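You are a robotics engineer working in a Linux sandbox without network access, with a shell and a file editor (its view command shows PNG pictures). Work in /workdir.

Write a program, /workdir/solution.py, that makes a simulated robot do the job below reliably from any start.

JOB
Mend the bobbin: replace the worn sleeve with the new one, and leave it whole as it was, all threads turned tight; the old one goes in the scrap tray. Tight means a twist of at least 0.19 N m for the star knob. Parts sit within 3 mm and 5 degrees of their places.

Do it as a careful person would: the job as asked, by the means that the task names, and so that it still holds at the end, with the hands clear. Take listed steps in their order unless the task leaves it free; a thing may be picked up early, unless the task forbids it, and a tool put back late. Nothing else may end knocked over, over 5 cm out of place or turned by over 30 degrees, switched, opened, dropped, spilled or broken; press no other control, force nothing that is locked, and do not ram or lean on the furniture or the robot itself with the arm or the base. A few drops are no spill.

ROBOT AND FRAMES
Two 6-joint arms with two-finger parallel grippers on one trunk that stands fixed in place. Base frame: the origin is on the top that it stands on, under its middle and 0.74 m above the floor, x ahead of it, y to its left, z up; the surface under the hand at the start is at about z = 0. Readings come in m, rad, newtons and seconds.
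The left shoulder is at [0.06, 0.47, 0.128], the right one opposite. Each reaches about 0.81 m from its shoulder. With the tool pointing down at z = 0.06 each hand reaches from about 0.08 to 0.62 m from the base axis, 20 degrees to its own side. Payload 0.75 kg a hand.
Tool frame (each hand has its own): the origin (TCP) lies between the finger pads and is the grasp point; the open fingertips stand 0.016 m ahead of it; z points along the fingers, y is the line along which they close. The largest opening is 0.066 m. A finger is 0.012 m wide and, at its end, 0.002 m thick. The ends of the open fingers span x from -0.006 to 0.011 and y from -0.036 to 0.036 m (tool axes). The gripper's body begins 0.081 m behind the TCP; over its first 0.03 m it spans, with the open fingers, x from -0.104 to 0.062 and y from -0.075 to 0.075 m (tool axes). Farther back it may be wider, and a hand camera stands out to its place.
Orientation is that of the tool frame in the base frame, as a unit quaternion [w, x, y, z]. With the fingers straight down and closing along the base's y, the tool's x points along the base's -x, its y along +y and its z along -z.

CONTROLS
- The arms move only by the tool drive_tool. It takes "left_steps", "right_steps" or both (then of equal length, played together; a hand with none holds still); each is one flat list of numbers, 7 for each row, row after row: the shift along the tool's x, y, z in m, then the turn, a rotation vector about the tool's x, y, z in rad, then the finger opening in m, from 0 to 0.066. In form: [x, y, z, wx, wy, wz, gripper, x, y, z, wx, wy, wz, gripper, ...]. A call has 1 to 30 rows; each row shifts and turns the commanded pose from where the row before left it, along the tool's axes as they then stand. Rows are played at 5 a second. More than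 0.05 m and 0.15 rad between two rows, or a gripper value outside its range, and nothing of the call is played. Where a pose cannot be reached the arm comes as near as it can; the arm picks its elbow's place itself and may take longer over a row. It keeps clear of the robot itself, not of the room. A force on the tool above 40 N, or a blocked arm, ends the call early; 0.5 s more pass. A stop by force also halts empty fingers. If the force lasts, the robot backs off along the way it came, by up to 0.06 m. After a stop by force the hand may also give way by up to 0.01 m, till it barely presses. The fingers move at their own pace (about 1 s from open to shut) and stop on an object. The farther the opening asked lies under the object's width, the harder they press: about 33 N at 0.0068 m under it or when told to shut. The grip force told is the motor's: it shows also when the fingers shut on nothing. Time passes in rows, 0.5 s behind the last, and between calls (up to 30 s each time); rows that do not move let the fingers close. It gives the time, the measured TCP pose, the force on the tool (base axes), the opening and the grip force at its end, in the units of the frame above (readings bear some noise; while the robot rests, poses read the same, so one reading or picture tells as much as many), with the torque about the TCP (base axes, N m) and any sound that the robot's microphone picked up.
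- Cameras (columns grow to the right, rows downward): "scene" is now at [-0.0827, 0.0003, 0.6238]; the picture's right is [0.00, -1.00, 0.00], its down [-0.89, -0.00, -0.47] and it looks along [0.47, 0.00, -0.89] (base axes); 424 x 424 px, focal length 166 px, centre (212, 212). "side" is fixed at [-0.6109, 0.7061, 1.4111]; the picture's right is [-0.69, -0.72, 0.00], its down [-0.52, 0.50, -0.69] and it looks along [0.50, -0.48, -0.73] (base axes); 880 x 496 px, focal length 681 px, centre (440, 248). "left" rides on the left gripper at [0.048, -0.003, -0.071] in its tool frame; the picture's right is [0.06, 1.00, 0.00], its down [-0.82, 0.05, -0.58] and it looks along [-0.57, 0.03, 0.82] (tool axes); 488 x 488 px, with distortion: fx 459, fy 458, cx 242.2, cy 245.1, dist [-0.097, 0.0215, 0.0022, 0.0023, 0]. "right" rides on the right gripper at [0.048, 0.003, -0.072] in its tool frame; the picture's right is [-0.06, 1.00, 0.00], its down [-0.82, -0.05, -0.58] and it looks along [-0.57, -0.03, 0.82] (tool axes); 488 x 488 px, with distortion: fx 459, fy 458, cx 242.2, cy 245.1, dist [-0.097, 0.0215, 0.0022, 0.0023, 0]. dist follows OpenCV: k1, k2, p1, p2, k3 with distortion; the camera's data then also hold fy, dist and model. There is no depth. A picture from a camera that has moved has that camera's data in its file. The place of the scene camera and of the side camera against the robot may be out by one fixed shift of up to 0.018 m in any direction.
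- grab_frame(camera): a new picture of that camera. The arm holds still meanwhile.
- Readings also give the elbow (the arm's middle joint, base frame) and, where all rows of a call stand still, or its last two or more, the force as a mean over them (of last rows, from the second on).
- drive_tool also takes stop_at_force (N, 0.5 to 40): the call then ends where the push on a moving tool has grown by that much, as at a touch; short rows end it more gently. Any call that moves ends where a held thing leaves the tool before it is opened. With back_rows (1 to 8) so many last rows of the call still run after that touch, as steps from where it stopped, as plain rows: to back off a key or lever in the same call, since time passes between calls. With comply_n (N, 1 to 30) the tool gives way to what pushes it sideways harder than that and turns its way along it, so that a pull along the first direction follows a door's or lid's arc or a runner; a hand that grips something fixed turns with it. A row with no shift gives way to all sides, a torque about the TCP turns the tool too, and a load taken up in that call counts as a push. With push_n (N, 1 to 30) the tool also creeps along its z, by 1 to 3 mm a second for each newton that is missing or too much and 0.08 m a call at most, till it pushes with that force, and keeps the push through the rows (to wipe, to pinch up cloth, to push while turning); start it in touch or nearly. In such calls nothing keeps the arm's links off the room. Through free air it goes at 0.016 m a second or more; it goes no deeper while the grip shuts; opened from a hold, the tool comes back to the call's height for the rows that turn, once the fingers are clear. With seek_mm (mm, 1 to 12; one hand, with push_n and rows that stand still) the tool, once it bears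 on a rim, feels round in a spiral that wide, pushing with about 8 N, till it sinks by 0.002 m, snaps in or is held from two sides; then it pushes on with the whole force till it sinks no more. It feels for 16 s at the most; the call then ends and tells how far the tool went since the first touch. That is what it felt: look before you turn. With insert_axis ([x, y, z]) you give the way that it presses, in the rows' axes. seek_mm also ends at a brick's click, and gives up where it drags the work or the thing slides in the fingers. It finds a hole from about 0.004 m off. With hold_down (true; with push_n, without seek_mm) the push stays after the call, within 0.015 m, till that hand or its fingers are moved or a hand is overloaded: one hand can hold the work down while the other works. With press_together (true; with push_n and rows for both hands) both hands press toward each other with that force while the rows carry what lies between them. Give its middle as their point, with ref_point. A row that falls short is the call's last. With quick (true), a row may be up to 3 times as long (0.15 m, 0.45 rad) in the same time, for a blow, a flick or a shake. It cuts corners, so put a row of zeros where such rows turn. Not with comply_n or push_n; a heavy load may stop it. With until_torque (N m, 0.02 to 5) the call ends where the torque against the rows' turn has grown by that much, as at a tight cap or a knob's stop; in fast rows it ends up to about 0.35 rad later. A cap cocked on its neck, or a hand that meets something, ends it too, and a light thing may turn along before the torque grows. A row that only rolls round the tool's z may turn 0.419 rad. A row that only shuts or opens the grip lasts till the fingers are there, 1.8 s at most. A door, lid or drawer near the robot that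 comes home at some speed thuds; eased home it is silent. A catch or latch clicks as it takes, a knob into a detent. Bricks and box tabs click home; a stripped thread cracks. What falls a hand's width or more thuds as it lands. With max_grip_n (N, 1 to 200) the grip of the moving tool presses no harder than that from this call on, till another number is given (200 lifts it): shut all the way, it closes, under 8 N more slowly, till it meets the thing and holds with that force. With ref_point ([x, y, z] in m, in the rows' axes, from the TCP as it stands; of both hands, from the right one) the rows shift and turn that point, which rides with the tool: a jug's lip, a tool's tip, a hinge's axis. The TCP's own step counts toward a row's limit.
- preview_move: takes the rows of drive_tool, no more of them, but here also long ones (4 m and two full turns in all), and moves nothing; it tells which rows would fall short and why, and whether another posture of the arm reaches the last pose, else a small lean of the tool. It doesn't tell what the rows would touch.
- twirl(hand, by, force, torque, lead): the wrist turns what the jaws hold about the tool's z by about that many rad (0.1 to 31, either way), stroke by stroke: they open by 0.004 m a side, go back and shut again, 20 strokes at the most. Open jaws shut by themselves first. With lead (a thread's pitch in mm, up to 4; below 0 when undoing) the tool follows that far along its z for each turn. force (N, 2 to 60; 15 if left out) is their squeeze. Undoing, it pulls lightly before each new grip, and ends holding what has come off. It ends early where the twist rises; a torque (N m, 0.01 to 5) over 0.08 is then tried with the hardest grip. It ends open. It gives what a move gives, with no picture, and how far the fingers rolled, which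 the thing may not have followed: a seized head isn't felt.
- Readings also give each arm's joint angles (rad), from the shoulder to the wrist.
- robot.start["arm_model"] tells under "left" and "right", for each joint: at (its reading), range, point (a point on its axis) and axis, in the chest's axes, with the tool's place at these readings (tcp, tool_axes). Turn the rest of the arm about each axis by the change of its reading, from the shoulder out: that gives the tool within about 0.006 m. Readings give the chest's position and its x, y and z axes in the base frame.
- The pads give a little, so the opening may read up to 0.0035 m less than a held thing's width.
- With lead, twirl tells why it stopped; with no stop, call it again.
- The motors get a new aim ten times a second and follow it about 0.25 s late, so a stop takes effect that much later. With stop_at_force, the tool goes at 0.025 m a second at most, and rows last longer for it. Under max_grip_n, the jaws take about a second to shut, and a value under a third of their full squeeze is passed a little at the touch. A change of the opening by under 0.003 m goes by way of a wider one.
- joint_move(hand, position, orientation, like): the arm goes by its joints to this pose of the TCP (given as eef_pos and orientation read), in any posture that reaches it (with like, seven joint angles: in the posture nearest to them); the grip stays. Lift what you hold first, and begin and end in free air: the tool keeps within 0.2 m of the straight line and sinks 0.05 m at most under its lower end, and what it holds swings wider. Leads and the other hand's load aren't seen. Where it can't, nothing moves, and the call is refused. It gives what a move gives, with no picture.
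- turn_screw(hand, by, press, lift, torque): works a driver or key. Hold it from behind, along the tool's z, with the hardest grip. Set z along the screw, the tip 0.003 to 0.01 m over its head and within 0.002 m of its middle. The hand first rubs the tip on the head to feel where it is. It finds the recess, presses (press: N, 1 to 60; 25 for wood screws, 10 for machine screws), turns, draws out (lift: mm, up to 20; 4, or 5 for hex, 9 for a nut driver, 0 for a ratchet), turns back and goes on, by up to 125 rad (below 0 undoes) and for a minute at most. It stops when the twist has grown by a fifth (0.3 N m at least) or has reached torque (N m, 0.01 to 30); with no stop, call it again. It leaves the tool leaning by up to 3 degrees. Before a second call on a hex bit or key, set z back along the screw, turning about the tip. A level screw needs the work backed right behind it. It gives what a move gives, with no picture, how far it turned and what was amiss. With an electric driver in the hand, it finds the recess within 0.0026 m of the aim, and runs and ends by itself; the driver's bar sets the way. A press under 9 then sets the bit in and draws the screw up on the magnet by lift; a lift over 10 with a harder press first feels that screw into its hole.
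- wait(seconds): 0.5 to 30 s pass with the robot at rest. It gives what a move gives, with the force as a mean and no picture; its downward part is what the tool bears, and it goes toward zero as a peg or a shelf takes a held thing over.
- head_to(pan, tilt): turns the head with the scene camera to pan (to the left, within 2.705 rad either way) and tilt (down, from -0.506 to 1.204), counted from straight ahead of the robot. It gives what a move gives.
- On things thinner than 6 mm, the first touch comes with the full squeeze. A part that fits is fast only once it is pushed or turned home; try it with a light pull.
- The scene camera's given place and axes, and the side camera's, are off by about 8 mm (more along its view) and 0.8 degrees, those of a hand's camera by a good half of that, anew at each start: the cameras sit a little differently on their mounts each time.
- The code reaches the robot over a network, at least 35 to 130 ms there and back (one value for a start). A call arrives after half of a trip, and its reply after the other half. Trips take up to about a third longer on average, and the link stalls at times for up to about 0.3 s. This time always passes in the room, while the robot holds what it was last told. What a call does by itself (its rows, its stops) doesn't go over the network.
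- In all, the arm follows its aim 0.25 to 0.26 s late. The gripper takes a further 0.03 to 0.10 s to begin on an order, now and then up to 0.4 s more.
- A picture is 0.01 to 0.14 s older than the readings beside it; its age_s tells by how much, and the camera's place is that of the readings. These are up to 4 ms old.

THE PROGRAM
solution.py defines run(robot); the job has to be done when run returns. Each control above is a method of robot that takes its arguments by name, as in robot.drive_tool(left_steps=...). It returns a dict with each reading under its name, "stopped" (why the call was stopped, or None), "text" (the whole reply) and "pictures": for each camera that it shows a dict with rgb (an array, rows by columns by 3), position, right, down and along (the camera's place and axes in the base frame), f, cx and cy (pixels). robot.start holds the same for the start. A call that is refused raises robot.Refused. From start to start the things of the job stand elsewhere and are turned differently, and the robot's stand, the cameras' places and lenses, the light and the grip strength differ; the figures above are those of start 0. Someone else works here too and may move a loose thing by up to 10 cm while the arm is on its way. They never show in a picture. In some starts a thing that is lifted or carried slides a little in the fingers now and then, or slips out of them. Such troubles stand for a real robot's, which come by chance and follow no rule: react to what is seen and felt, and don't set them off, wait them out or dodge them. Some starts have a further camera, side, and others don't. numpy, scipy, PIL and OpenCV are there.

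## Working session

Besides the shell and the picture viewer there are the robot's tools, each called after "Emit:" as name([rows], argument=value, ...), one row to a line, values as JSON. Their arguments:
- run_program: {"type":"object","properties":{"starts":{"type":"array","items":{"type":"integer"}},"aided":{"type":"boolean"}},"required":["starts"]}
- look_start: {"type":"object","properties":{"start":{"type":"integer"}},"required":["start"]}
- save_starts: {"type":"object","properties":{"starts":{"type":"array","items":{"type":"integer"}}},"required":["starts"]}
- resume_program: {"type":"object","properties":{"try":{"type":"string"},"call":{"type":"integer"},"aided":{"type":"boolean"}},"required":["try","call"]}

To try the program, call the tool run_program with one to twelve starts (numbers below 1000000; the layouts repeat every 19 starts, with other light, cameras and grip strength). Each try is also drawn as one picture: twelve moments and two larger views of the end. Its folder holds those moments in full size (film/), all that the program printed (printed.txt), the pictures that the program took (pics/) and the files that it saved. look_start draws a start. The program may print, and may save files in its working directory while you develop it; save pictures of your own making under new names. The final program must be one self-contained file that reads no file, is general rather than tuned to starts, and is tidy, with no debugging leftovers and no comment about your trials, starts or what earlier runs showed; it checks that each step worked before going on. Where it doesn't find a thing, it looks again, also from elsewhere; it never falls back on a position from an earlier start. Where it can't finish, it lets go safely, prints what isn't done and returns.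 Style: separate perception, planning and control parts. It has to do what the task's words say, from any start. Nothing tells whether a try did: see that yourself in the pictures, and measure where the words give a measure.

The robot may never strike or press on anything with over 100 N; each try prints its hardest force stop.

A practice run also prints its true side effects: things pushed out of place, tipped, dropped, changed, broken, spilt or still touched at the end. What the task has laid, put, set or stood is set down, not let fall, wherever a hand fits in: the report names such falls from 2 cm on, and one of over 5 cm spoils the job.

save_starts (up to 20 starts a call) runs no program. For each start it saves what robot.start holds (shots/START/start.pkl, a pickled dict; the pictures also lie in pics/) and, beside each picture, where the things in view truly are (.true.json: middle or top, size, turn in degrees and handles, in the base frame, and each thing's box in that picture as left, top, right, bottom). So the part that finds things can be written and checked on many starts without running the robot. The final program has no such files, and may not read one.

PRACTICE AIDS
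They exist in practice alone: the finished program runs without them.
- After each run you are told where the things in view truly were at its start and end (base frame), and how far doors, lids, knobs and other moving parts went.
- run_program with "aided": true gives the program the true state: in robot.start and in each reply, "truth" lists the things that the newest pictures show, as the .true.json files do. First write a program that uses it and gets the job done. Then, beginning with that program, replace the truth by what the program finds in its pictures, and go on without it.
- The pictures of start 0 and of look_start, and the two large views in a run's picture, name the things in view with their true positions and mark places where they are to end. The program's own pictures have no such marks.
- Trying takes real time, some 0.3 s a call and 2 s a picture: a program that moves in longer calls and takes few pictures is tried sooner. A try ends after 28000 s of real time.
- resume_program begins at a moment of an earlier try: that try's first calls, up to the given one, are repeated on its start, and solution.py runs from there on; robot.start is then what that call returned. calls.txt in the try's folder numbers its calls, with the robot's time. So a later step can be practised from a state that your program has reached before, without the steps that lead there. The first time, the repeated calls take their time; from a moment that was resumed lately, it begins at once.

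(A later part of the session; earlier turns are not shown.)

```bash
cd /workdir; cat dev/parts/p1_vision.py
```

```text
# =================================================================================================
# Perception: pictures, outlines and the fit between them
# =================================================================================================

# The kinds of edge, named after the colour inside, and how red, green and blue change outwards.
BLUE, DARK, RED, TAN, YELLOW, LIGHT, ANY, UNSEEN = 0, 1, 2, 3, 4, 5, 6, -1
CONTRAST = np.array([[1, 0, -1], [0.5, 0.5, 0.5], [-1.4, 1, 0.4], [-1, 0, 1], [-0.5, -0.5, 1],
                     [-0.5, -0.5, -0.5], [0, 0, 0]], np.float32)
DIRECTIONS = circle(12)[:, :2].astype(np.float32)

# One finger in the tool frame: the corners of its tip and the edges that run back from them.
FINGER_TIP = np.array([[-0.0007, 0, 0.016], [0.0092, 0, 0.016], [0.0092, 0.002, 0.016]])
FINGER_EDGE = np.array([[-0.361, 0.1, -1], [0.2, 0.434, -1]])


def edge_answer(change, kind):
    """How well changes of colour suit these kinds of edge."""
    return (change * CONTRAST[kind]).sum(-1) + (kind == ANY) * 0.7 * np.linalg.norm(change, axis=-1)


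def edge_strength(answer, colour, half):
    """An answer as a share of a clear edge; half is the contrast that counts half."""
    contrast = (answer.clip(0) / (colour.mean(-1) + 0.25)) ** 2
    return contrast / (contrast + half ** 2)


class View:
    """A picture, freed of lens distortion and colour cast."""

    def __init__(self, picture, camera):
        self.camera = camera
        self.focal = np.array([picture['f'], picture.get('fy', picture['f'])], float)
        self.centre = np.array([picture['cx'], picture['cy']], float)
        self.given = axes_frame([picture[k] for k in ('right', 'down', 'along')], picture['position'])
        self.raw = np.asarray(picture['rgb']).astype(np.float32)
        self.size = np.array(self.raw.shape[1::-1])
        if 'dist' in picture:
            lens = np.eye(3)
            lens[[0, 1], [0, 1]], lens[:2, 2] = self.focal, self.centre
            maps = cv2.initUndistortRectifyMap(lens, np.array(picture['dist'], float), None, lens,
                                               tuple(self.size.tolist()), cv2.CV_32FC1)
            self.raw = cv2.remap(self.raw, *maps, cv2.INTER_CUBIC, borderMode=cv2.BORDER_REPLICATE)
        light = self.raw.mean(2)
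        self.balance(np.median(self.raw[light >= np.percentile(light, 55)], 0))
        self.hidden = np.zeros(light.shape, np.uint8)

    def balance(self, neutral):
        self.rgb = cv2.GaussianBlur(self.raw / np.maximum(neutral, 1).astype(np.float32), (0, 0), 0.7)
        self.slopes, self.edge_maps = [np.gradient(self.rgb, axis=axis) for axis in (1, 0)], {}

    def edge_map(self, kind, direction):
        """The strength of the edges of one kind that face one of the DIRECTIONS."""
        if (kind, direction) not in self.edge_maps:
            x, y = DIRECTIONS[direction]
            across, along = x * self.slopes[0] + y * self.slopes[1], x * self.slopes[1] - y * self.slopes[0]
            answer = edge_answer(across, kind) - abs(edge_answer(along, kind))
            self.edge_maps[kind, direction] = edge_strength(answer, self.rgb, 0.035).astype(np.float32)
        return self.edge_maps[kind, direction] * (self.hidden == 0)

    def project(self, points):
        return points[..., :2] / np.maximum(points[..., 2:], 1e-3) * self.focal + self.centre

    def sample(self, image, pixels):
        """The image's values at the pixels, and zero outside it."""
        whole = np.round(pixels).astype(int)
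        inside = ((whole >= 2) & (whole < self.size - 2)).all(-1)
        whole = np.clip(whole, 0, self.size - 1)
        return (image[whole[..., 1], whole[..., 0]].T * inside.T).T

    def usable(self, pixels):
        return self.sample(self.hidden == 0, pixels)

    def hide_fingers(self, tool, opening):
        """Masks the camera's own fingers; tool is the tool's pose in the camera's frame."""
        self.hidden[:] = 0
        for side in (-1, 1):
            tip = (FINGER_TIP + [0, opening / 2, 0]) * [1, side, 1]
            back = tip[::2] + FINGER_EDGE * [1, side, 1] * [[0.095], [0.065]]
            corners = self.project(apply(tool, np.vstack([tip, back[::-1]])))
            cv2.fillPoly(self.hidden, [np.round(corners).astype(np.int32)], 1)
        self.hidden = cv2.dilate(self.hidden, np.ones((11, 11), np.uint8))


class Outline:
    """Samples of the edges of one thing as seen from an eye, and the tubes that it fills."""

    def __init__(self, eye):
        self.eye, self.edges, self.tubes = eye, [], []

    def add(self, points, along, outward, kind):
        self.edges.append((points, np.broadcast_to(along, points.shape),
                           np.broadcast_to(outward, points.shape), np.broadcast_to(kind, len(points))))

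    def corner(self, points, along, face_a, face_b, kind, crease=UNSEEN):
        """An edge between two faces: a contour where one of them shows, a crease where both do."""
        shown = sum(((self.eye - points) * face).sum(1) > 0 for face in (face_a, face_b))
        self.add(points, along, face_a + face_b, np.array([UNSEEN, kind, crease])[shown])

    def ring(self, radius, z, up, kind, crease=UNSEEN, count=48, inner=False):
        ray = circle(count)
        self.corner(ray * radius + UP * z, np.cross(UP, ray), -ray if inner else ray, UP * up, kind, crease)

    def sides(self, radius, low, high, kind, count):
        distance = np.hypot(*self.eye[:2])
        heights = low + (high - low) * (np.arange(count) + 0.5) / count
        for side in (-1, 1):
            angle = np.arctan2(self.eye[1], self.eye[0]) + side * np.arccos(min(1, radius / distance))
            ray = np.array([np.cos(angle), np.sin(angle), 0])
            self.add(ray * radius + heights[:, None] * UP, UP, ray,
                     kind if distance > 1.1 * radius else UNSEEN)

    def rectangle(self, half_x, half_y, z, up, kind, count):
        for outward in circle(4):
            along = np.cross(UP, outward)
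            spread = np.linspace(-0.92, 0.92, count)[:, None]
            self.corner((outward + along * spread) * [half_x, half_y, 0] + UP * z, along, outward,
                        UP * up, kind)

    def tube(self, radius, low, high, bore=0.0, middle=(0, 0)):
        self.tubes.append((radius - 3e-4, bore + 3e-4 if bore else 0, low, high, np.r_[middle, 0]))

    def hides(self, points):
        """Which of the points lie behind this thing."""
        hit = np.zeros(len(points), bool)
        way = points - self.eye
        rise = np.where(abs(way[:, 2]) < 1e-9, 1e-9, way[:, 2])
        for radius, bore, low, high, middle in self.tubes:
            eye = self.eye - middle
            ends = np.sort([(low - eye[2]) / rise, (high - eye[2]) / rise], 0).clip(0, 1)
            closest = (-(way[:, :2] @ eye[:2]) / np.maximum((way[:, :2] ** 2).sum(1), 1e-12)).clip(*ends)
            off = np.linalg.norm(eye[:2] + np.vstack([closest, ends])[..., None] * way[:, :2], axis=2)
            hit |= (ends[0] < ends[1]) & (off[0] < radius) & (off[1:].max(0) > bore)
        return hit


def draw_stand(shape):
    shape.rectangle(*PLATE, 1, BLUE, 26)
    shape.ring(COLLAR_R, COLLAR_TOP - 0.0014, 1, ANY, ANY, 40)
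    shape.sides(DRUM_R, COLLAR_TOP, CHAMFER_FOOT, DARK, 22)
    ray = circle(40)
    bevel = unit(ray * (DRUM_TOP - CHAMFER_FOOT) + UP * (DRUM_R - CHAMFER_R))
    shape.corner(ray * DRUM_R + UP * CHAMFER_FOOT, np.cross(UP, ray), ray, bevel, DARK)
    shape.corner(ray * CHAMFER_R + UP * DRUM_TOP, np.cross(UP, ray), bevel, UP, DARK)
    shape.sides(STUD_R, DRUM_TOP, STUD_TOP - 0.002, ANY, 6)
    shape.ring(STUD_TIP_R, STUD_TOP, 1, LIGHT, ANY, 32)
    shape.tube(COLLAR_R, COLLAR_TOP - 0.005, COLLAR_TOP - 0.002)
    shape.tube(DRUM_R, COLLAR_TOP, CHAMFER_FOOT)
    shape.tube(CHAMFER_R, CHAMFER_FOOT, DRUM_TOP)
    shape.tube(STUD_TIP_R, DRUM_TOP, STUD_TOP - 1e-4)


def draw_sleeve(shape, kind):
    shape.sides(SLEEVE_R, 0, SLEEVE_H, kind, 22)
    for z, up in ((0, -1), (SLEEVE_H, 1)):
        shape.ring(SLEEVE_R, z, up, ANY if up > 0 else kind, ANY if kind == RED else UNSEEN)
        shape.ring(BORE_R, z, up, ANY, LIGHT, inner=True)
    shape.tube(SLEEVE_R, 2e-4, SLEEVE_H - 2e-4, BORE_R)


def draw_knob(shape):
    shape.ring(FLANGE_R, FLANGE_H, 1, ANY, LIGHT, 60)
    if shape.eye[2] < 0.005:
        shape.ring(FLANGE_R, 0, -1, ANY, ANY, 60)
    ray = circle(72)
    angle = np.arctan2(ray[:, 1:2], ray[:, :1])
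    radius = STAR_R + STAR_LOBE * np.cos(6 * angle)
    along = unit(np.cross(UP, ray) * radius - ray * 6 * STAR_LOBE * np.sin(6 * angle))
    outward = np.cross(along, UP)
    bevel = unit(outward + UP)
    shape.corner(ray * radius + UP * STAR_FOOT, along, outward, -UP, ANY)
    shape.corner(ray * radius + UP * STAR_EDGE, along, outward, bevel, DARK, DARK)
    shape.corner(ray * radius * 0.85 + UP * KNOB_H, along, bevel, UP, DARK)
    shape.tube(FLANGE_R, 1e-4, FLANGE_H - 1e-4)
    shape.tube(STAR_R - STAR_LOBE, STAR_FOOT, STAR_EDGE)
    for lobe in circle(6):
        shape.tube(0.0063, STAR_FOOT, STAR_EDGE, middle=lobe[:2] * (STAR_R + STAR_LOBE - 0.0063))


def draw_tray(shape):
    shape.rectangle(*TRAY, 1, YELLOW, 26)
    shape.rectangle(*TRAY[:2], 0, -1, YELLOW, 26)


def draw_fingers(shape, opening):
    for side in (-1, 1):
        near, far, rear = (FINGER_TIP + [0, opening / 2, 0]) * [1, side, 1]
        inner, outer = FINGER_EDGE * [1, side, 1]
        for first, span, outward, count in ((near, inner * 0.045, (-1, -side, 0), 24),
                                            (far, near - far, (0, -side, 1), 12),
                                            (rear, outer * 0.018, (1, 0.2 * side, 0.3), 16)):
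            part = (np.arange(count)[:, None] + 0.7) / (count + 0.4)
            shape.add(first + part * span, unit(span), np.array(outward, float), DARK)


DRAWINGS = {'stand': draw_stand, 'knob': draw_knob, 'tray': draw_tray,
            'worn': lambda shape: draw_sleeve(shape, TAN), 'new': lambda shape: draw_sleeve(shape, RED)}


class Matcher:
    """Fits the outlines of some things to the edges in a view.

    things maps a name to its pose in the camera's frame and its drawing. Those in names are
    fitted, each by a small twist in its own frame; the others only hide what is behind them.
    The twists are basis @ u, where u has a unit normal prior.
    """

    def __init__(self, view, things, names, basis):
        self.view, self.things, self.names, self.basis = view, things, names, basis

    def predict(self, u):
        """The visible samples: local point, pixel, outward normal, kind, owner, and pixels moved per unit of u."""
        twists = dict(zip(self.names, (self.basis @ u).reshape(-1, 6)))
        shapes = {}
        for name, (pose, draw) in self.things.items():
            pose = pose @ twist(twists[name]) if name in twists else pose
            shapes[name] = pose, Outline(inv(pose)[:3, 3])
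            draw(shapes[name][1])
        parts = []
        for index, name in enumerate(self.names):
            pose, shape = shapes[name]
            local, along, outward, kind = (np.concatenate(column) for column in zip(*shape.edges))
            points, probes = apply(pose, local), apply(pose, local + outward * 2e-4)
            pixel = self.view.project(points)
            normal = unit(self.view.project(apply(pose, local + along * 1e-4)) - pixel)[:, ::-1] * [1, -1]
            normal *= np.where(((self.view.project(probes) - pixel) * normal).sum(1) < 0, -1, 1)[:, None]
            seen = (kind != UNSEEN) & (points[:, 2] > 0.02) & self.view.usable(pixel)
            for other_pose, other in shapes.values():
                seen[seen] = ~other.hides(apply(inv(other_pose), probes[seen]))
            local, points, normal = local[seen], points[seen], normal[seen]
            slope = normal * self.view.focal / points[:, 2:]
            slope = np.c_[slope, -(slope * points[:, :2]).sum(1) / points[:, 2]] @ pose[:3, :3]
            rates = np.c_[slope, np.cross(local, slope)] @ self.basis[6 * index:6 * index + 6]
            parts.append((local, pixel[seen], normal, kind[seen], np.full(seen.sum(), index), rates))
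        return self.gather(parts)

    @staticmethod
    def gather(parts):
        fields = (np.concatenate(column) for column in zip(*parts))
        return SimpleNamespace(**dict(zip(('local', 'pixel', 'normal', 'kind', 'owner', 'rates'), fields)))

    def edges_across(self, samples, reach):
        """Along each sample's normal: the place and strength of the best edges of its kind."""
        steps = np.arange(-reach - 2, reach + 3)
        line = (samples.pixel[:, None] + samples.normal[:, None] * steps[:, None]).astype(np.float32)
        aside = (samples.normal[:, None, ::-1] * [1, -1]).astype(np.float32)
        colour = sum(cv2.remap(self.view.rgb, line + aside * k, None, cv2.INTER_LINEAR,
                               borderMode=cv2.BORDER_REPLICATE) for k in (-1, 0, 1)) / 3
        answer = edge_answer((colour[:, 2:] - colour[:, :-2]) / 2, samples.kind[:, None])
        before, here, after = answer[:, :-2], answer[:, 1:-1], answer[:, 2:]
        peak = (here > before) & (here >= after) & (here > 0.008) & self.view.usable(line[:, 2:-2])
        place = steps[2:-2] + peak * 0.5 * (before - after) / np.minimum(before - 2 * here + after, -1e-9)
        strength = peak * edge_strength(here, colour[:, 2:-2], 0.035)
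        best = np.argsort(-strength, 1)[:, :6]
        return np.take_along_axis(place, best, 1), np.take_along_axis(strength, best, 1)

    def climb(self, samples, reach, widths, prior_offset, steps):
        """Moves each trial step to the nearest best fit, under ever narrower kernels."""
        place, strength = self.edges_across(samples, reach)
        rates, grid = samples.rates, np.arange(-2 * reach, 2 * reach + 1) / 2
        rows, size = np.arange(len(rates)), rates.shape[1]
        products = (rates[:, :, None] * rates[:, None]).reshape(len(rates), -1)
        for width in widths:
            pull = strength[:, None] * np.exp(-0.5 * ((grid[:, None] - place[:, None]) / width) ** 2)
            score, target = pull.max(2), np.take_along_axis(place, pull.argmax(2), 1)
            variance = (3 * width) ** 2
            for _ in range(4):
                cell = np.round((steps @ rates.T + reach) * 2).astype(int)
                inside = (cell >= 0) & (cell < len(grid))
                cell = cell.clip(0, len(grid) - 1)
                weight = score[rows, cell] * inside
                information = (weight @ products).reshape(-1, size, size) / variance + np.eye(size)
                drive = (weight * target[rows, cell]) @ rates / variance - prior_offset
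                steps = np.linalg.solve(information, drive[..., None])[..., 0]
        merit = (weight - 0.3).sum(1) - ((prior_offset + steps) ** 2).sum(1)
        best = merit.argmax()
        return SimpleNamespace(u=prior_offset + steps[best], weight=weight[best], merit=merit[best],
                               information=information[best], samples=samples)

    def refine(self, u):
        """Climbs to the best fit near u."""
        random = np.random.default_rng(0)
        for reach, widths, trials in ((12, (2.5, 1.5, 1), 60), (5, (1,), 0), (5, (0.8,), 0)):
            samples = self.predict(u)
            if len(samples.pixel) < 25:
                return None
            stiffness = samples.rates.T @ samples.rates / len(samples.rates) / (reach / 5) ** 2
            scatter = np.linalg.cholesky(np.linalg.inv(stiffness + np.eye(len(u))))
            steps = np.vstack([0 * u, random.normal(size=(trials, len(u))) @ scatter.T])
            fit = self.climb(samples, reach, widths, u, steps)
            u = fit.u
        fit.support = fit.weight.mean()
        return fit

    def pixels_at(self, samples, draws):
        """Where the samples lie in the picture under each of many values of u."""
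        twists = (draws @ self.basis.T).reshape(len(draws), -1, 6)
        points = np.zeros((len(draws), len(samples.local), 3))
        for index, name in enumerate(self.names):
            own, turns = samples.owner == index, Rotation.from_rotvec(twists[:, index, 3:]).as_matrix()
            moved = samples.local[own] @ turns.transpose(0, 2, 1) + twists[:, index, None, :3]
            points[:, own] = apply(self.things[name][0], moved)
        return self.view.project(points)

    def search(self, spread):
        """Breeds draws from the prior on ever sharper maps of the edges. Gives the best few unlike ones."""
        random, size = np.random.default_rng(0), self.basis.shape[1]
        probe = random.normal(size=(3, size))
        samples = self.gather([vars(self.predict(u)).values() for u in (0 * probe[0], *probe, *-probe)])
        samples = self.gather([[field[random.permutation(len(field))[:0] if False else slice(None, None, len(field) // 160 + 1)]
                                for field in vars(samples).values()]])
        keys, layer = np.unique(np.c_[samples.kind, (samples.normal @ DIRECTIONS.T).argmax(1)], axis=0, return_inverse=True)
        maps = [self.view.edge_map(*key) for key in keys.tolist()]
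        draws = 1.3 * random.normal(size=(3000, size))
        for width in np.geomspace(np.clip(spread / 5, 1.5, 12), 1, 3):
            cell = int(width / 1.5) + 1
            soft = np.array([cv2.GaussianBlur(cv2.dilate(image, np.ones((2 * cell - 1,) * 2))[::cell, ::cell], (0, 0), 0.7 * width / cell)
                             for image in maps])
            soft = np.pad(soft, [(0, 0), (1, 1), (1, 1)])

            def cost(draws):
                x, y = (self.pixels_at(samples, draws) / cell + 1.5).clip(0, soft.shape[-1] - 1).astype(int).transpose(2, 0, 1)
                return 0.5 * (draws ** 2).sum(1) - soft[layer, y, x].sum(1)

            costs = cost(draws)
            draws, costs = draws[np.argsort(costs)[:200]], np.sort(costs)[:200]
            for _ in range(GENS):
                first, second = (random.permutation(draws) for _ in range(2))
                offspring = draws + (first - second) * random.uniform(0, 1, (len(draws), 1)) ** 2
                new = cost(offspring)
                draws, costs = np.where((new < costs)[:, None], offspring, draws), np.minimum(new, costs)
        starts, draws = [], draws[np.argsort(costs)]
        pixels = self.pixels_at(samples, draws)
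        while len(draws) and len(starts) < 4:
            starts.append(draws[0])
            unlike = abs(((pixels - pixels[0]) * samples.normal).sum(2)).mean(1) > 1.5
            draws, pixels = draws[unlike], pixels[unlike]
        return starts

    def fit(self):
        start = np.zeros(self.basis.shape[1])
        rates = self.predict(start).rates
        if len(rates) < 25:
            return None
        spread = np.percentile(np.linalg.norm(rates, axis=1), 80)
        starts = [start] + (self.search(spread) if spread > 3 else [])
        return max(filter(None, map(self.refine, starts)), key=lambda fit: fit.merit, default=None)
GENS=12
```

```bash
cd /workdir; cat dev/parts/p2_belief.py dev/parts/p3_survey.py
```

```text
# =================================================================================================
# Perception: what is believed about the arms and the things
# =================================================================================================

def doubt(across, along, tilt, turn):
    """The covariance of a pose from deviations in metres and degrees, about its z axis and across."""
    return np.diag([across, across, along, *np.radians([tilt, tilt, turn])]) ** 2


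def level_doubt(name, pose, *deviations):
    """A doubt about a thing's middle in the room's axes, as a covariance in the thing's own frame."""
    change = adjoint(inv(pose) @ shift(*apply(pose, UP * MIDDLE[name])))
    return change @ doubt(*deviations) @ change.T


class Belief:
    """A Kalman estimate of each arm's joint errors and of the pose of every camera and thing.

    Cameras and things hang from a parent: the room (None), a hand or another thing.
    """

    NAMES = HANDS + ('left eye', 'right eye', 'scene eye') + tuple(DRAWINGS)
    JOINT_ERROR = np.radians([1.2, 1.2, 1.5, 2.5, 2.5, 2.5])
    JOINT_DRIFT = np.radians([0.08, 0.08, 0.1, 0.15, 0.15, 0.2])
    GRIP_PLAY = np.diag([0.0015, 0.0004, 0.002, *np.radians([1, 3, 1])]) ** 2

    def __init__(self, start):
        self.block = {name: np.s_[6 * i:6 * i + 6] for i, name in enumerate(self.NAMES)}
        self.cov = np.zeros((6 * len(self.NAMES),) * 2)
        self.chain = {hand: Chain(start, hand) for hand in HANDS}
        self.joints = {hand: self.chain[hand].start for hand in HANDS}
        self.error = {hand: np.zeros(6) for hand in HANDS}
        self.opening = {hand: start[hand + '_opening'] for hand in HANDS}
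        self.parent, self.local, self.given_mount, self.last_seen = {}, {}, {}, {}
        self.place('scene eye', View(start['pictures']['scene'], 'scene').given, doubt(0.012, 0.015, 0.8, 0.8))
        for hand in HANDS:
            self.loosen(hand, np.diag(self.JOINT_ERROR ** 2))
            self.given_mount[hand] = inv(self.pose(hand)) @ View(start['pictures'][hand], hand).given
            self.place(hand + ' eye', self.given_mount[hand], doubt(0.003, 0.005, 0.4, 0.4), hand)

    def pose(self, name, within=None):
        if within is not None:
            return inv(self.pose(within)) @ self.pose(name)
        if name is None:
            return np.eye(4)
        if name in HANDS:
            return self.chain[name].tool(self.joints[name] + self.error[name])
        return self.pose(self.parent[name]) @ self.local[name]

    def motion(self, name):
        """How a frame moves in the room for each component of the estimate's error."""
        rates = np.zeros((6, len(self.cov)))
        if name in HANDS:
            _, points, axes = self.chain[name].links(self.joints[name] + self.error[name])
            rates[:, self.block[name]] = np.vstack([np.cross(points, axes).T, axes.T])
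        elif name is not None:
            rates = self.motion(self.parent[name])
            rates[:, self.block[name]] = adjoint(self.pose(name))
        return rates

    def sway(self, name, within):
        """The same as seen from another frame, as a twist in the frame's own axes."""
        return adjoint(inv(self.pose(name))) @ (self.motion(name) - self.motion(within))

    def loosen(self, name, cov):
        self.cov[self.block[name], self.block[name]] += cov

    def grip_play(self, name):
        """The doubt about a held thing, which may slide between the pads or swing about them."""
        change = adjoint(inv(self.local[name]))
        return change @ self.GRIP_PLAY @ change.T

    def place(self, name, pose, cov, parent=None):
        """Forgets all about a thing and starts again from a guess."""
        self.parent[name], self.local[name] = parent, pose
        self.cov[self.block[name]] = self.cov[:, self.block[name]] = 0
        self.loosen(name, cov)

    def attach(self, name, parent, cov):
        """From now on the thing moves with the parent."""
        change = np.eye(len(self.cov))
        change[self.block[name]] = self.sway(name, parent)
        self.local[name], self.parent[name] = self.pose(name, parent), parent
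        self.cov = change @ self.cov @ change.T
        self.loosen(name, cov)

    def forget(self, name, note=True):
        """Gives a thing up as lost, and all that hangs from it, noting where it was."""
        for child in self.children(name):
            self.forget(child, note)
        if note:
            self.last_seen[name] = self.pose(name)[:3, 3]
        del self.parent[name], self.local[name]

    def children(self, parent):
        return [name for name in self.things() if self.parent[name] == parent]

    def things(self):
        return [name for name in DRAWINGS if name in self.local]

    def read_tool(self, hand, pose, seed=None):
        """Takes in where the motors say that the tool is."""
        seed = self.joints[hand] if seed is None else seed
        joints = self.chain[hand].solve(pose, seed)
        joints = seed if joints is None else joints
        moved = np.abs(joints - self.joints[hand])
        share = np.r_[[moved[:5].max()] * 5, moved.max()].clip(0, 0.5) / 0.5
        self.loosen(hand, np.diag(self.JOINT_DRIFT ** 2 * share))
        self.joints[hand] = joints

    def correct(self, rates, expected, change, left):
        """Updates from a quantity whose covariance fell from expected to left as it moved by change."""
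        gain = self.cov @ rates.T @ np.linalg.inv(expected)
        self.cov = self.cov - gain @ (expected - left) @ gain.T
        self.cov = (self.cov + self.cov.T) / 2
        step = gain @ change
        for hand in HANDS:
            self.error[hand] = self.error[hand] + step[self.block[hand]]
        for name in self.local:
            self.local[name] = self.local[name] @ twist(step[self.block[name]])

    def require(self, name, within, misfit, deviations):
        """Takes in that misfit(the thing's pose in the other frame) is about zero."""
        pose = self.pose(name, within)
        slope = np.array([misfit(pose @ twist(step)) - misfit(pose) for step in 1e-5 * np.eye(6)]).T / 1e-5
        rates = slope @ self.sway(name, within)
        expected = rates @ self.cov @ rates.T + np.diag(np.square(deviations))
        self.correct(rates, expected, -misfit(pose), 0 * expected)

    def match(self, view, names, slack):
        """Fits the named things in the view; slack is the error of the drawing itself."""
        eye = view.camera + ' eye'
        things = {name: (self.pose(name, eye), DRAWINGS[name]) for name in self.things()}
        if view.camera in names:
            opening = self.opening[view.camera]
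            things = {view.camera: (self.pose(view.camera, eye), lambda shape: draw_fingers(shape, opening))}
        elif view.camera in HANDS:
            view.hide_fingers(self.pose(view.camera, eye), self.opening[view.camera])
        rates = np.vstack([self.sway(name, eye) for name in names])
        expected = rates @ self.cov @ rates.T + np.kron(np.eye(len(names)), slack)
        basis = np.linalg.cholesky(expected)
        fit = Matcher(view, things, names, basis).fit()
        if fit:
            fit.evidence = rates, expected, basis @ fit.u, basis @ np.linalg.inv(fit.information) @ basis.T
        return fit

    def observe(self, view, *names, jump=None, least=0.35, slack=doubt(2e-4, 2e-4, 0.1, 0.2)):
        """Corrects the estimate from the view. Tells whether the things were there to be seen.

        jump is the covariance of a sudden move that the first of them may have made.
        """
        fit, before = self.match(view, names, slack), self.cov.copy()
        if jump is not None:
            self.loosen(names[0], jump)
            moved = self.match(view, names, slack)
            if moved and moved.support >= least and (not fit or moved.merit > 1.03 * fit.merit + 2):
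                fit = moved
            else:
                self.cov = before
        if fit is None or fit.support < least:
            return False
        self.correct(*fit.evidence)
        return True


# =================================================================================================
# Perception: finding things on the table
# =================================================================================================

def resting_poses(name):
    """The ways in which a loose thing may rest, with its middle over the origin."""
    poses = [np.eye(4)]
    if name in ('worn', 'new'):
        lying = shift(-SLEEVE_H / 2, 0, SLEEVE_R) @ frame(rot([0, np.pi / 2, 0]))
        poses += [spin(angle) @ lying for angle in np.radians(np.arange(0, 180, 20))]
    return poses


class Survey:
    """The table as one camera sees it, with colours taken against the table's own.

    known holds balls (x, y, z, radius) round what is already accounted for.
    """

    def __init__(self, view, eye, known=np.zeros((0, 4))):
        self.view, self.eye = view, eye
        covered = view.hidden.copy()
        for ball in np.c_[apply(inv(eye), known[:, :3]), known[:, 3]]:
            if ball[2] > ball[3] + 0.02:
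                radius = view.focal[0] * ball[3] * np.linalg.norm(ball[:3]) / ball[2] ** 2
                cv2.circle(covered, np.round(view.project(ball[:3])).astype(int).tolist(), int(radius) + 1, 1, -1)
        self.open = covered == 0
        grid = np.stack(np.meshgrid(np.arange(0, 0.5, 0.01), np.arange(-0.45, 0.45, 0.01), [0]), -1)
        pixels = self.pixels(grid.reshape(-1, 3))
        colours = view.sample(view.raw, pixels[view.sample(self.open, pixels)])
        if len(colours) > 50:
            view.balance(np.median(colours[colours.mean(1) >= np.percentile(colours.mean(1), 40)], 0))
        red, green, blue = np.log(np.maximum(view.rgb, 0.03)).transpose(2, 0, 1)
        self.light, self.blueness, self.redness = (red + green + blue) / 3, blue - red, red - green

    def pixels(self, points):
        return self.view.project(apply(inv(self.eye), points))

    def places(self, pixels, height):
        """Where the rays through the pixels meet a level plane."""
        rays = np.c_[(pixels - self.view.centre) / self.view.focal, np.ones(len(pixels))] @ self.eye[:3, :3].T
        return self.eye[:3, 3] + rays * (height - self.eye[2, 3]) / np.minimum(rays[:, 2:], -1e-3)

    def patches(self, mask, height):
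        """The places of the mask's connected patches within the arms' reach, the largest first."""
        joined = cv2.morphologyEx(mask.astype(np.uint8), cv2.MORPH_CLOSE, np.ones((3, 3), np.uint8))
        count, labels, stats, _ = cv2.connectedComponentsWithStats(joined)
        smallest = 1.6e-4 * (self.view.focal[0] / (self.eye[2, 3] - height)) ** 2
        found = []
        for label in 1 + np.argsort(-stats[1:, cv2.CC_STAT_AREA]):
            if stats[label, cv2.CC_STAT_AREA] >= smallest:
                places = self.places(np.argwhere(labels == label)[:, ::-1], height)
                x, y, _ = places.mean(0)
                if -0.1 < x < 0.75 and -0.75 < y < 0.56:
                    found.append(places)
        return found

    def rectangles(self, mask, size):
        """Poses for a flat rectangle of this size, its long side along y."""
        for places in self.patches(mask, size[2]):
            middle, (first, second), angle = cv2.minAreaRect(places[:, :2].astype(np.float32))
            if 0.5 < max(first, second) / size[1] / 2 < 1.5 and min(first, second) > 0.6 * size[0]:
                yield shift(*middle) @ spin(wrap(2 * np.radians(angle + 90 * (first > second))) / 2)

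    def guesses(self, name):
        """Rough poses, on the table, of the patches that have the thing's colour."""
        if name == 'stand':
            return list(self.rectangles(self.blueness > 0.3, PLATE))
        if name == 'tray':
            return list(self.rectangles((self.blueness < -0.35) & (self.redness < 0.2), (*TRAY[:2], 0.025)))
        red = (self.redness > 0.35) & (self.blueness < -0.25)
        mask, height = {'new': (red, 0.04), 'worn': ((self.blueness < -0.15) & self.open & ~red, 0.04),
                        'knob': ((self.light < -0.75) & (self.redness < 0.2) & self.open, 0.022)}[name]
        return [shift(*places.mean(0)[:2]) for places in self.patches(mask, height)
                if np.ptp(places, axis=0).max() < 0.16]

    def on_leaflet(self, pose, leaflet):
        """Whether what seems to stand at the pose is only drawn on the leaflet."""
        if leaflet is None:
            return False
        eye, spot = apply(inv(leaflet), np.array([self.eye[:3, 3], pose[:3, 3] + 0.03 * UP]))
        before, behind = (point @ [LEAFLET_H, 0, -LEAFLET_LEAN] for point in (eye, spot))
        crossing = eye + (spot - eye) * before / (before - behind)
        return behind > -0.003 and abs(crossing[1]) < LEAFLET_HALF

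    def leaflet(self):
        """The pose of the middle of the leaflet's front foot, x pointing backwards, or None."""
        paper = (abs(self.blueness - 0.13) < 0.055) & (abs(self.redness + 0.045) < 0.035) & (self.light > -0.1)
        table = (abs(self.blueness) < 0.06) & (abs(self.redness) < 0.05)
        wall = (abs(self.blueness - 0.2) < 0.06) & (abs(self.redness + 0.12) < 0.03)
        evidence = paper - ((table | wall) & (self.light > -0.7)).astype(np.float32)
        evidence = cv2.GaussianBlur(evidence, (0, 0), 1.0)
        patches = self.patches(paper, 0.08)
        if not patches or len(patches[0]) < 200:
            return None
        side, slope = np.array([0, LEAFLET_HALF, 0]), np.array([LEAFLET_LEAN, 0, LEAFLET_H])
        back = np.array([LEAFLET_DEPTH, 0, 0])
        across, part = np.linspace(-0.95, 0.95, 15)[:, None], np.linspace(0.1, 0.9, 7)[:, None]
        inside = np.vstack([across * side + rise * slope for rise in (0.04, 0.3, 0.6, 0.95)]
                           + [part * way + 0.95 * end for way in (slope, back) for end in (side, -side)])
        outside = np.vstack([across * side - 0.06 * back, part * back + 1.06 * side,
                             part * slope - 1.06 * side])
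        best = np.r_[np.median(patches[0], 0)[:2], 0.0]
        for span in (0.24, 0.06, 0.02):
            steps, top = np.linspace(-span, span, 21), (-np.inf, best)
            places = best[:2] + np.stack(np.meshgrid(steps, steps), -1).reshape(-1, 2)
            for angle in best[2] + 3 * steps:
                score = 0
                for points, sign in ((inside, 1), (outside, -1)):
                    pixels = self.pixels(apply(spin(angle), points) + np.c_[places, 0 * places[:, 0]][:, None])
                    score = score + sign * self.view.sample(evidence, pixels).sum(1)
                if score.max() > top[0]:
                    top = score.max(), np.r_[places[score.argmax()], angle]
            best = top[1]
        return shift(*best[:2]) @ spin(best[2])
```

```bash
cd /workdir; cat dev/parts/p4_plan.py dev/parts/p5_control.py
```

```text
# =================================================================================================
# Planning: postures and ways that keep clear
# =================================================================================================

FINGERS_DOWN = frame(np.diag([-1.0, 1.0, -1.0]))

# Balls (x, y, z, radius) that cover the hand, in the tool frame.
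HAND_BALLS = np.array(
    [(x, side * y, z, r) for side in (-1, 1)
     for x, y, z, r in ((0.003, 0.032, 0.008, 0.009), (0, 0.036, -0.018, 0.016), (-0.006, 0.042, -0.05, 0.025))]
    + [(x, y, -0.108, 0.03) for x in (-0.078, -0.022, 0.036) for y in (-0.05, 0, 0.05)]
    + [(0.055, 0, -0.085, 0.025), (-0.045, 0, -0.145, 0.05), (0.02, 0, -0.145, 0.05)])

# Rounded boxes (half x, half y, corner radius, height) that cover each thing. The tray is hollow.
BULK = {'stand': ((*CLEATS[:2], 0, CLEATS[2]), (0, 0, COLLAR_R, STUD_TOP)), 'tray': ((*TRAY[:2], 0, TRAY[2]),),
        'worn': ((0, 0, SLEEVE_R, SLEEVE_H),), 'new': ((0, 0, SLEEVE_R, SLEEVE_H),),
        'knob': ((0, 0, FLANGE_R, KNOB_H),)}

# How high on a thing the hand grips, and its tilts from the thing's axis, the best first.
# The first tilt for a sleeve lets the hand's camera look straight down the bore.
GRIPS = {'knob': (0.027, (0, 15, -15, 30, 45, 60)), 'worn': (SLEEVE_H - 0.018, (31, 42, 18, 52, 5))}
GRIPS['new'] = GRIPS['worn']

# The heights over a spot between which a thing is set down.
SET_DOWN = (0.05, 0)


def grip_pose(height, tilt=0.0):
    """The tool in a thing's frame. A tilt brings the hand's camera over the thing's axis."""
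    return shift(z=height) @ FINGERS_DOWN @ frame(rot([0, np.radians(tilt), 0]))


def box_distance(points, half_x, half_y, radius, height, hollow=False):
    sides = abs(points[:, :2]) - [half_x, half_y]
    across = np.linalg.norm(sides.clip(0), axis=1) + sides.max(1).clip(None, 0) - radius
    gaps = np.c_[abs(across + 0.003) - 0.003 if hollow else across, abs(points[:, 2] - height / 2) - height / 2]
    return np.linalg.norm(gaps.clip(0), axis=1) + gaps.max(1).clip(None, 0)


class Planner:
    """Works in true joint angles, that is, with the believed errors added to the readings."""

    def __init__(self, belief):
        self.belief = belief
        self.leaflet = None
        self.mast = np.c_[np.linspace((0, 0, 0.06), belief.pose('scene eye')[:3, 3] * [1.6, 1, 0.75], 14),
                          np.full(14, 0.03)]

    def joints(self, hand):
        return self.belief.joints[hand] + self.belief.error[hand]

    def balls(self, hand, joints):
        """Balls that cover an arm and what it holds."""
        tool, points, _ = self.belief.chain[hand].links(joints)
        links = np.vstack([np.linspace(points[2], points[k], 6) for k in (1, 4)])
        parts = [np.c_[apply(tool, HAND_BALLS[:, :3]), HAND_BALLS[:, 3]], np.c_[links, np.full(12, 0.05)]]
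        for name in self.belief.children(hand):
            _, _, radius, height = BULK[name][0]
            rim = np.vstack([circle(8) * (radius - 0.005) + UP * z for z in (0.005, height / 2)])
            parts.append(np.c_[apply(tool @ self.belief.local[name], rim), np.full(len(rim), 0.005)])
        return np.vstack(parts)

    def known_balls(self, hands):
        """Balls round the robot, with these of its arms, and round the things whose places are known."""
        parts = [self.mast, [(0, 0, 0.03, 0.065)]] + [self.balls(hand, self.joints(hand)) for hand in hands]
        parts += [[(*chain.shoulder[:2], z, radius)] for chain in self.belief.chain.values()
                  for z, radius in ((0, 0.115), (0.1, 0.08))]
        for name in self.belief.things():
            for half_x, half_y, radius, height in BULK[name]:
                spans = [np.linspace(low, high, int((high - low) / 0.012) + 1)
                         for low, high in ((-half_x, half_x), (-half_y, half_y), (0, height))]
                points = apply(self.belief.pose(name), np.stack(np.meshgrid(*spans), -1).reshape(-1, 3))
                parts.append(np.c_[points, np.full(len(points), radius + 0.01)])
        return np.vstack(parts)

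    def room_distance(self, points, ignore=()):
        """How far the points are from the fixtures and from the things that stand about."""
        found = [box_distance(points, 0, 0, 0.05, 0.095),
                 (np.linalg.norm(points[:, None] - self.mast[:, :3], axis=2) - self.mast[:, 3]).min(1)]
        if self.leaflet is not None:
            x, y, z = apply(inv(self.leaflet), points).T
            face = (LEAFLET_LEAN * z - LEAFLET_H * x) / np.hypot(LEAFLET_LEAN, LEAFLET_H)
            gaps = np.c_[np.maximum(face, z - LEAFLET_H), abs(y) - LEAFLET_HALF]
            found.append(np.linalg.norm(gaps.clip(0), axis=1) + gaps.max(1).clip(None, 0) - 0.01)
        for name in self.belief.things():
            if name not in ignore and self.belief.parent[name] not in HANDS:
                local = apply(inv(self.belief.pose(name)), points)
                found += [box_distance(local, *size, hollow=name == 'tray') for size in BULK[name]]
        return np.min(found, 0)

    def floor(self, place):
        """The height of what a thing rests on at a place."""
        for name, size, height in (('stand', CLEATS, PLATE[2]), ('tray', TRAY, TRAY_FLOOR)):
            if name in self.belief.local and (abs(apply(inv(self.belief.pose(name)), place))[:2] < size[:2]).all():
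                return height
        return 0.0

    def clearance(self, hand, joints, ignore=()):
        """The smallest gap between the arm, with its load, and anything not to be ignored."""
        balls = self.balls(hand, joints)
        gaps = [self.room_distance(balls[:, :3], ignore) - balls[:, 3]]
        own = balls[:len(HAND_BALLS)]
        for chain in self.belief.chain.values():
            foot = own[:, :3] - chain.shoulder * [1, 1, 0]
            gaps += [box_distance(foot, 0, 0, *size) - own[:, 3] for size in ((0.105, 0.03), (0.065, 0.17))]
        if 'other arm' not in ignore:
            other = HANDS[hand == 'left']
            others = self.balls(other, self.joints(other))
            gaps.append(np.linalg.norm(balls[:, None, :3] - others[:, :3], axis=2) - balls[:, 3:] - others[:, 3])
        if 'table' not in ignore:
            gaps.append(balls[:, 2] - balls[:, 3])
        return min(gap.min() for gap in gaps)

    def posture(self, hand, goal):
        """The elbow-up joint angles for a tool pose, or None."""
        chain = self.belief.chain[hand]
        seed = np.array([0, 0.2, 1.1, 0, 1.6, 0])
        wrist, ahead = (apply(pose, -0.2 * UP) - chain.shoulder for pose in (goal, chain.tool(seed)))
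        seed[0] = (np.arctan2(wrist[1], wrist[0]) - np.arctan2(ahead[1], ahead[0])) * chain.axes[0, 2]
        tool, _, axes = chain.links(seed)
        seed[5] = heading(inv(tool) @ goal) * (axes[5] @ tool[:3, 2])
        joints = chain.solve(goal, seed)
        return None if joints is None else wrap(joints)

    def line(self, hand, goal, joints=None, step=0.01):
        """Postures along the straight way to a tool pose, or None where it is out of reach."""
        chain = self.belief.chain[hand]
        path = [self.joints(hand) if joints is None else joints]
        first = chain.tool(path[0])
        way, turn = goal[:3, 3] - first[:3, 3], rotvec(first[:3, :3].T @ goal[:3, :3])
        count = int(max(np.linalg.norm(way) / step, np.linalg.norm(turn) / 0.25)) + 1
        for part in np.arange(1, count + 1) / count:
            path.append(chain.solve(frame(first[:3, :3] @ rot(turn * part), first[:3, 3] + way * part), path[-1]))
            if path[-1] is None or (path[-1] < chain.low).any() or (path[-1] > chain.high).any():
                return None
        return path[1:]

    def ease(self, hand, poses, ignore=()):
        """Rates a run of tool poses: 1 with ample room for joints and hand, 0 with none."""
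        chain, joints, worst = self.belief.chain[hand], self.posture(hand, poses[0]), 1.0
        for pose in poses:
            joints = None if joints is None else chain.solve(pose, joints)
            if joints is None:
                return -np.inf
            over_table = apply(pose, HAND_BALLS[:, :3])[:, 2] - HAND_BALLS[:, 3]
            worst = min(worst, (chain.margin(joints) - 0.05) / 0.3, over_table.min() / 0.008)
            if worst > 0:
                worst = min(worst, self.clearance(hand, joints, (*ignore, 'table', 'other arm')) / 0.04)
            if worst <= 0:
                break
        return worst

    def best(self, hand, runs, ignore=()):
        """The rating and the index of the best of some runs of tool poses. A short way counts a little."""
        options = [(-np.inf, 0, None)]
        for index, poses in enumerate(runs):
            rating = self.ease(hand, poses, ignore)
            if rating > 0:
                effort = np.abs(self.posture(hand, poses[0]) - self.joints(hand)).sum()
                options.append((rating - 0.03 * effort, rating, index))
        return max(options)[1:]

    def turn_to_suit(self, hand, base, grip, heights, ignore=()):
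        """The rating and the frame, turned as best suits a hand that moves along its axis with this grip."""
        frames = [headed(base, angle) for angle in np.radians(np.arange(0, 360, 10))]
        rating, index = self.best(hand, [[pose @ shift(z=z) @ grip for z in heights] for pose in frames], ignore)
        return rating, None if index is None else frames[index]

    def approach(self, name, grip, height):
        """The tool pose at a height over a grip: along an upright thing's axis, else straight above."""
        pose = self.belief.pose(name)
        return pose @ shift(z=height) @ grip if lean(pose) < 0.7 else shift(z=height) @ pose @ grip

    def choose_grip(self, hand, name, goal, heights, ignore=()):
        """The rating and the grip with which a hand can best take a thing and bring it to a goal."""
        pose, (height, tilts) = self.belief.pose(name), GRIPS[name]
        if lean(pose) > 0.7:
            angles = [np.arctan2(pose[2, 1], pose[2, 0])]
        else:
            angles = np.radians(np.arange(30, 360, 60) if name == 'knob' else np.arange(0, 360, 10))
        on_bobbin = self.belief.parent[name] == 'stand'
        best = 0, None
        for rank, tilt in enumerate(tilts):
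            grips = [spin(angle) @ grip_pose(height, tilt) for angle in angles]
            runs = [[self.approach(name, grip, z) for z in (0.13 if on_bobbin else 0.07, 0)] for grip in grips]
            rating, index = self.best(hand, runs, (name, 'stand') if on_bobbin else (name,))
            if rating > 0:
                rating = min(rating, self.turn_to_suit(hand, goal, grips[index], heights, (name, *ignore))[0])
            if rating * 0.7 ** rank > best[0]:
                best = rating * 0.7 ** rank, grips[index]
            if best[0] > 0.7 ** (rank + 1):
                break
        return best

    def free_spots(self, hands, name):
        """Places on the table, near the stand and well clear of all else, that these hands reach."""
        stand = self.belief.pose('stand')[:3, 3] * [1, 1, 0]
        spots = np.vstack([stand + circle(24) * radius for radius in (0.15, 0.18, 0.21, 0.25)])
        room = self.room_distance(spots + 0.01 * UP, ('stand', name))
        reach = [np.linalg.norm((spots - self.belief.chain[hand].shoulder)[:, :2], axis=1) for hand in hands]
        scores = (room.clip(None, 0.12) - 0.4 * np.max(abs(np.array(reach) - 0.38), 0)
                  - 0.2 * np.linalg.norm(spots - stand, axis=1))
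        return [shift(*spots[index]) for index in np.argsort(-scores)
                if spots[index, 0] > 0.06 and room[index] > 0.05][:12]

    def vantage(self, hand, place):
        """A tool pose from which the hand's camera looks down on a place, or None."""
        inwards = unit((self.belief.chain[hand].shoulder + [0.3, 0, 0] - place) * [1, 1, 0])
        for offset in (0, 0.05, 0.1):
            base = shift(*place * [1, 1, 0] + inwards * offset)
            rating, turned = self.turn_to_suit(hand, base, grip_pose(0, 31), (0.19,))
            if rating > 0.5:
                return turned @ grip_pose(0.19, 31)
        return None

    def route(self, hand, goal):
        """A clear way to a posture: up as little as needed, across by the joints, and down."""
        chain = self.belief.chain[hand]
        ends = [(joints, chain.tool(joints), self.clearance(hand, joints)) for joints in (self.joints(hand), goal)]

        def shortfall(joints):
            place = chain.tool(joints)[:3, 3]
            need = min(gap - 0.003 + 0.25 * np.linalg.norm(place - pose[:3, 3]) for _, pose, gap in ends)
            return min(need, 0.03) - self.clearance(hand, joints)

        best = np.inf, None
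        for level in (0, 0.1, 0.14, 0.18, 0.22, 0.26, 0.3, 0.34):
            for inwards in (0, 0.06, 0.12):
                legs = []
                for joints, pose, _ in ends:
                    rise = max(0, level - pose[2, 3])
                    back = unit((chain.shoulder - pose[:3, 3]) * [1, 1, 0]) * inwards
                    first = self.line(hand, shift(z=min(rise, 0.05)) @ pose, joints, 0.02)
                    second = first and self.line(hand, shift(*back[:2], rise) @ pose, first[-1], 0.02)
                    legs.append(second and [joints] + first + second)
                if not all(legs):
                    continue
                count = int(np.abs(legs[0][-1] - legs[1][-1]).max() / 0.08) + 2
                path = legs[0][1:] + list(np.linspace(legs[0][-1], legs[1][-1], count)[1:-1]) + legs[1][::-1]
                best = min(best, (max(map(shortfall, path)), path), key=lambda option: option[0])
                if best[0] <= 0:
                    return best[1]
        if best[0] > 0.018:
            raise Trouble(f'the {hand} hand has no clear way')
        return best[1]


# =================================================================================================
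# Control: the soft arms, the fingers and the cameras
# =================================================================================================

class Arm:
    """Drives one arm. Its joints trail their command by a bias and by a slack against their motion."""

    SLACK = np.array([2, 9, 5, 2, 3, 1.5]) * 1e-3

    def __init__(self, robot, belief, planner, hand):
        self.robot, self.belief, self.planner, self.hand = robot, belief, planner, hand
        self.chain = belief.chain[hand]
        self.command = belief.joints[hand].copy()
        self.bias, self.sense = np.zeros(6), np.zeros(6)
        self.width = WIDE_OPEN
        self.reply = robot.start

    def pose(self):
        return self.belief.pose(self.hand)

    def reading(self, name):
        return self.reply[f'{self.hand}_{name}']

    def take_in(self, reply):
        self.reply = reply
        w, x, y, z = self.reading('orientation')
        pose = frame(Rotation.from_quat([x, y, z, w]).as_matrix(), self.reading('eef_pos'))
        self.belief.read_tool(self.hand, pose, np.array(self.reading('joint angles'))[self.chain.moving])
        self.belief.opening[self.hand] = self.reading('opening')

    def anchor(self):
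        """Sends the command as an absolute pose, so that it is known exactly. Needs free air."""
        pose, like = self.chain.tool(self.command), np.zeros(7)
        like[self.chain.moving] = self.command
        x, y, z, w = Rotation.from_matrix(pose[:3, :3]).as_quat().tolist()
        self.take_in(self.robot.joint_move(hand=self.hand, position=pose[:3, 3].tolist(),
                                           orientation=[w, x, y, z], like=like.tolist()))
        self.bias = self.command - self.belief.joints[self.hand] - self.SLACK * self.sense

    def play(self, rows, **options):
        """Plays the rows. Returns why they were stopped, or None."""
        for first in range(0, len(rows), 30):
            steps = [float(value) for row in rows[first:first + 30] for value in row]
            self.take_in(self.robot.drive_tool(**{self.hand + '_steps': steps}, **options))
            if self.reply['stopped']:
                lead = 0 if 'measured' in self.reply['text'] else self.bias + self.SLACK * self.sense
                self.command = self.belief.joints[self.hand] + lead
                break
        return self.reply['stopped']

    def rows_to(self, command, pace, turn):
        first, last = self.chain.tool(self.command), self.chain.tool(command)
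        count = int(max(np.linalg.norm(last[:3, 3] - first[:3, 3]) / pace,
                        np.abs(command - self.command).sum() / turn)) + 1
        poses = [self.chain.tool(joints) for joints in np.linspace(self.command, command, count + 1)]
        self.command = command.copy()
        steps = [inv(before) @ after for before, after in zip(poses, poses[1:])]
        return [[*step[:3, 3], *rotvec(step[:3, :3]), self.width] for step in steps]

    def still(self, count):
        return [[0, 0, 0, 0, 0, 0, self.width]] * count

    def follow(self, path, free=True, pace=0.03, turn=0.14, **options):
        """Moves through true postures. Only a free move, touching nothing, teaches the bias."""
        rows, last = [], self.belief.joints[self.hand]
        for joints in path:
            wanted = joints - self.belief.error[self.hand]
            moved = abs(wanted - last) > 7e-4
            self.sense, last = np.where(moved, np.sign(wanted - last), self.sense), np.where(moved, wanted, last)
            rows += self.rows_to(wanted + self.bias + self.SLACK * self.sense, pace, turn)
        stopped = self.play(rows + self.still(2), **options)
        if free and not stopped:
            self.bias = (self.command - self.belief.joints[self.hand] - self.SLACK * self.sense).clip(-0.06, 0.06)
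        return stopped

    def slide(self, goal, step=0.01, **options):
        """Moves straight to a tool pose."""
        path = self.planner.line(self.hand, goal, step=step)
        if path is None:
            raise Trouble(f'the {self.hand} hand cannot reach')
        return self.follow(path, **options)

    def roll_sign(self):
        tool, _, axes = self.chain.links(self.command)
        return np.sign(axes[5] @ tool[:3, 2])

    def rolled(self):
        """The last joint's angle, counted about the tool's z axis."""
        return self.belief.joints[self.hand][5] * self.roll_sign()

    def roll(self, angle, pace=0.35, **options):
        """Turns the last joint alone, to an angle counted about the tool's z axis."""
        sign = self.roll_sign()
        change = angle - self.command[5] * sign
        count = int(abs(change) / pace) + 1
        self.command[5], self.sense[5] = angle * sign, np.sign(change) * sign
        return self.play([[0, 0, 0, 0, 0, change / count, self.width]] * count + self.still(2), **options)

    def twist(self):
        """The torque with which the hand turns about its z axis."""
        return -np.dot(self.reading('ft_torque'), self.pose()[:3, 2])

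    def settle(self, goal, across=0.001, height=0.003, tries=4):
        """Moves straight through free air and corrects until the tool is there."""
        for _ in range(tries):
            miss, turn = self.pose()[:3, 3] - goal[:3, 3], rotvec((inv(goal) @ self.pose())[:3, :3])
            if np.hypot(*miss[:2]) < across and abs(miss[2]) < height and np.linalg.norm(turn) < 8 * across:
                return
            self.expect_free(self.slide(goal))

    def travel(self, goal):
        """Moves to a tool pose by a clear way."""
        joints = self.planner.posture(self.hand, goal)
        if joints is None:
            raise Trouble(f'the {self.hand} hand cannot reach')
        self.expect_free(self.follow(self.planner.route(self.hand, joints)))

    def rise(self, height):
        """Moves straight up, if there is reach for it, so that the tool is at least this high."""
        path = self.planner.line(self.hand, shift(z=max(0.0, height - self.pose()[2, 3])) @ self.pose())
        if path and self.pose()[2, 3] < height - 0.01:
            self.expect_free(self.follow(path, pace=0.02))

    def park(self):
        """Goes to wait high in front of its shoulder, out of the way and of the scene camera's view."""
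        goal = shift(*self.chain.shoulder + [0.2, 0, 0.2]) @ FINGERS_DOWN
        if np.linalg.norm(self.pose()[:3, 3] - goal[:3, 3]) > 0.04:
            self.travel(goal)

    def expect_free(self, stopped):
        if stopped:
            raise Trouble(f'the {self.hand} hand was stopped: {stopped}')

    def fingers(self, width, force=25):
        self.width = width
        self.play(self.still(3), max_grip_n=force)
        return self.reading('opening')

    def look(self):
        view = View(self.robot.grab_frame(camera=self.hand)['pictures'][self.hand], self.hand)
        self.belief.read_tool(self.hand, view.given @ inv(self.belief.given_mount[self.hand]))
        return view

    def load(self):
        """The name of what the hand holds, or None."""
        return next(iter(self.belief.children(self.hand)), None)
```

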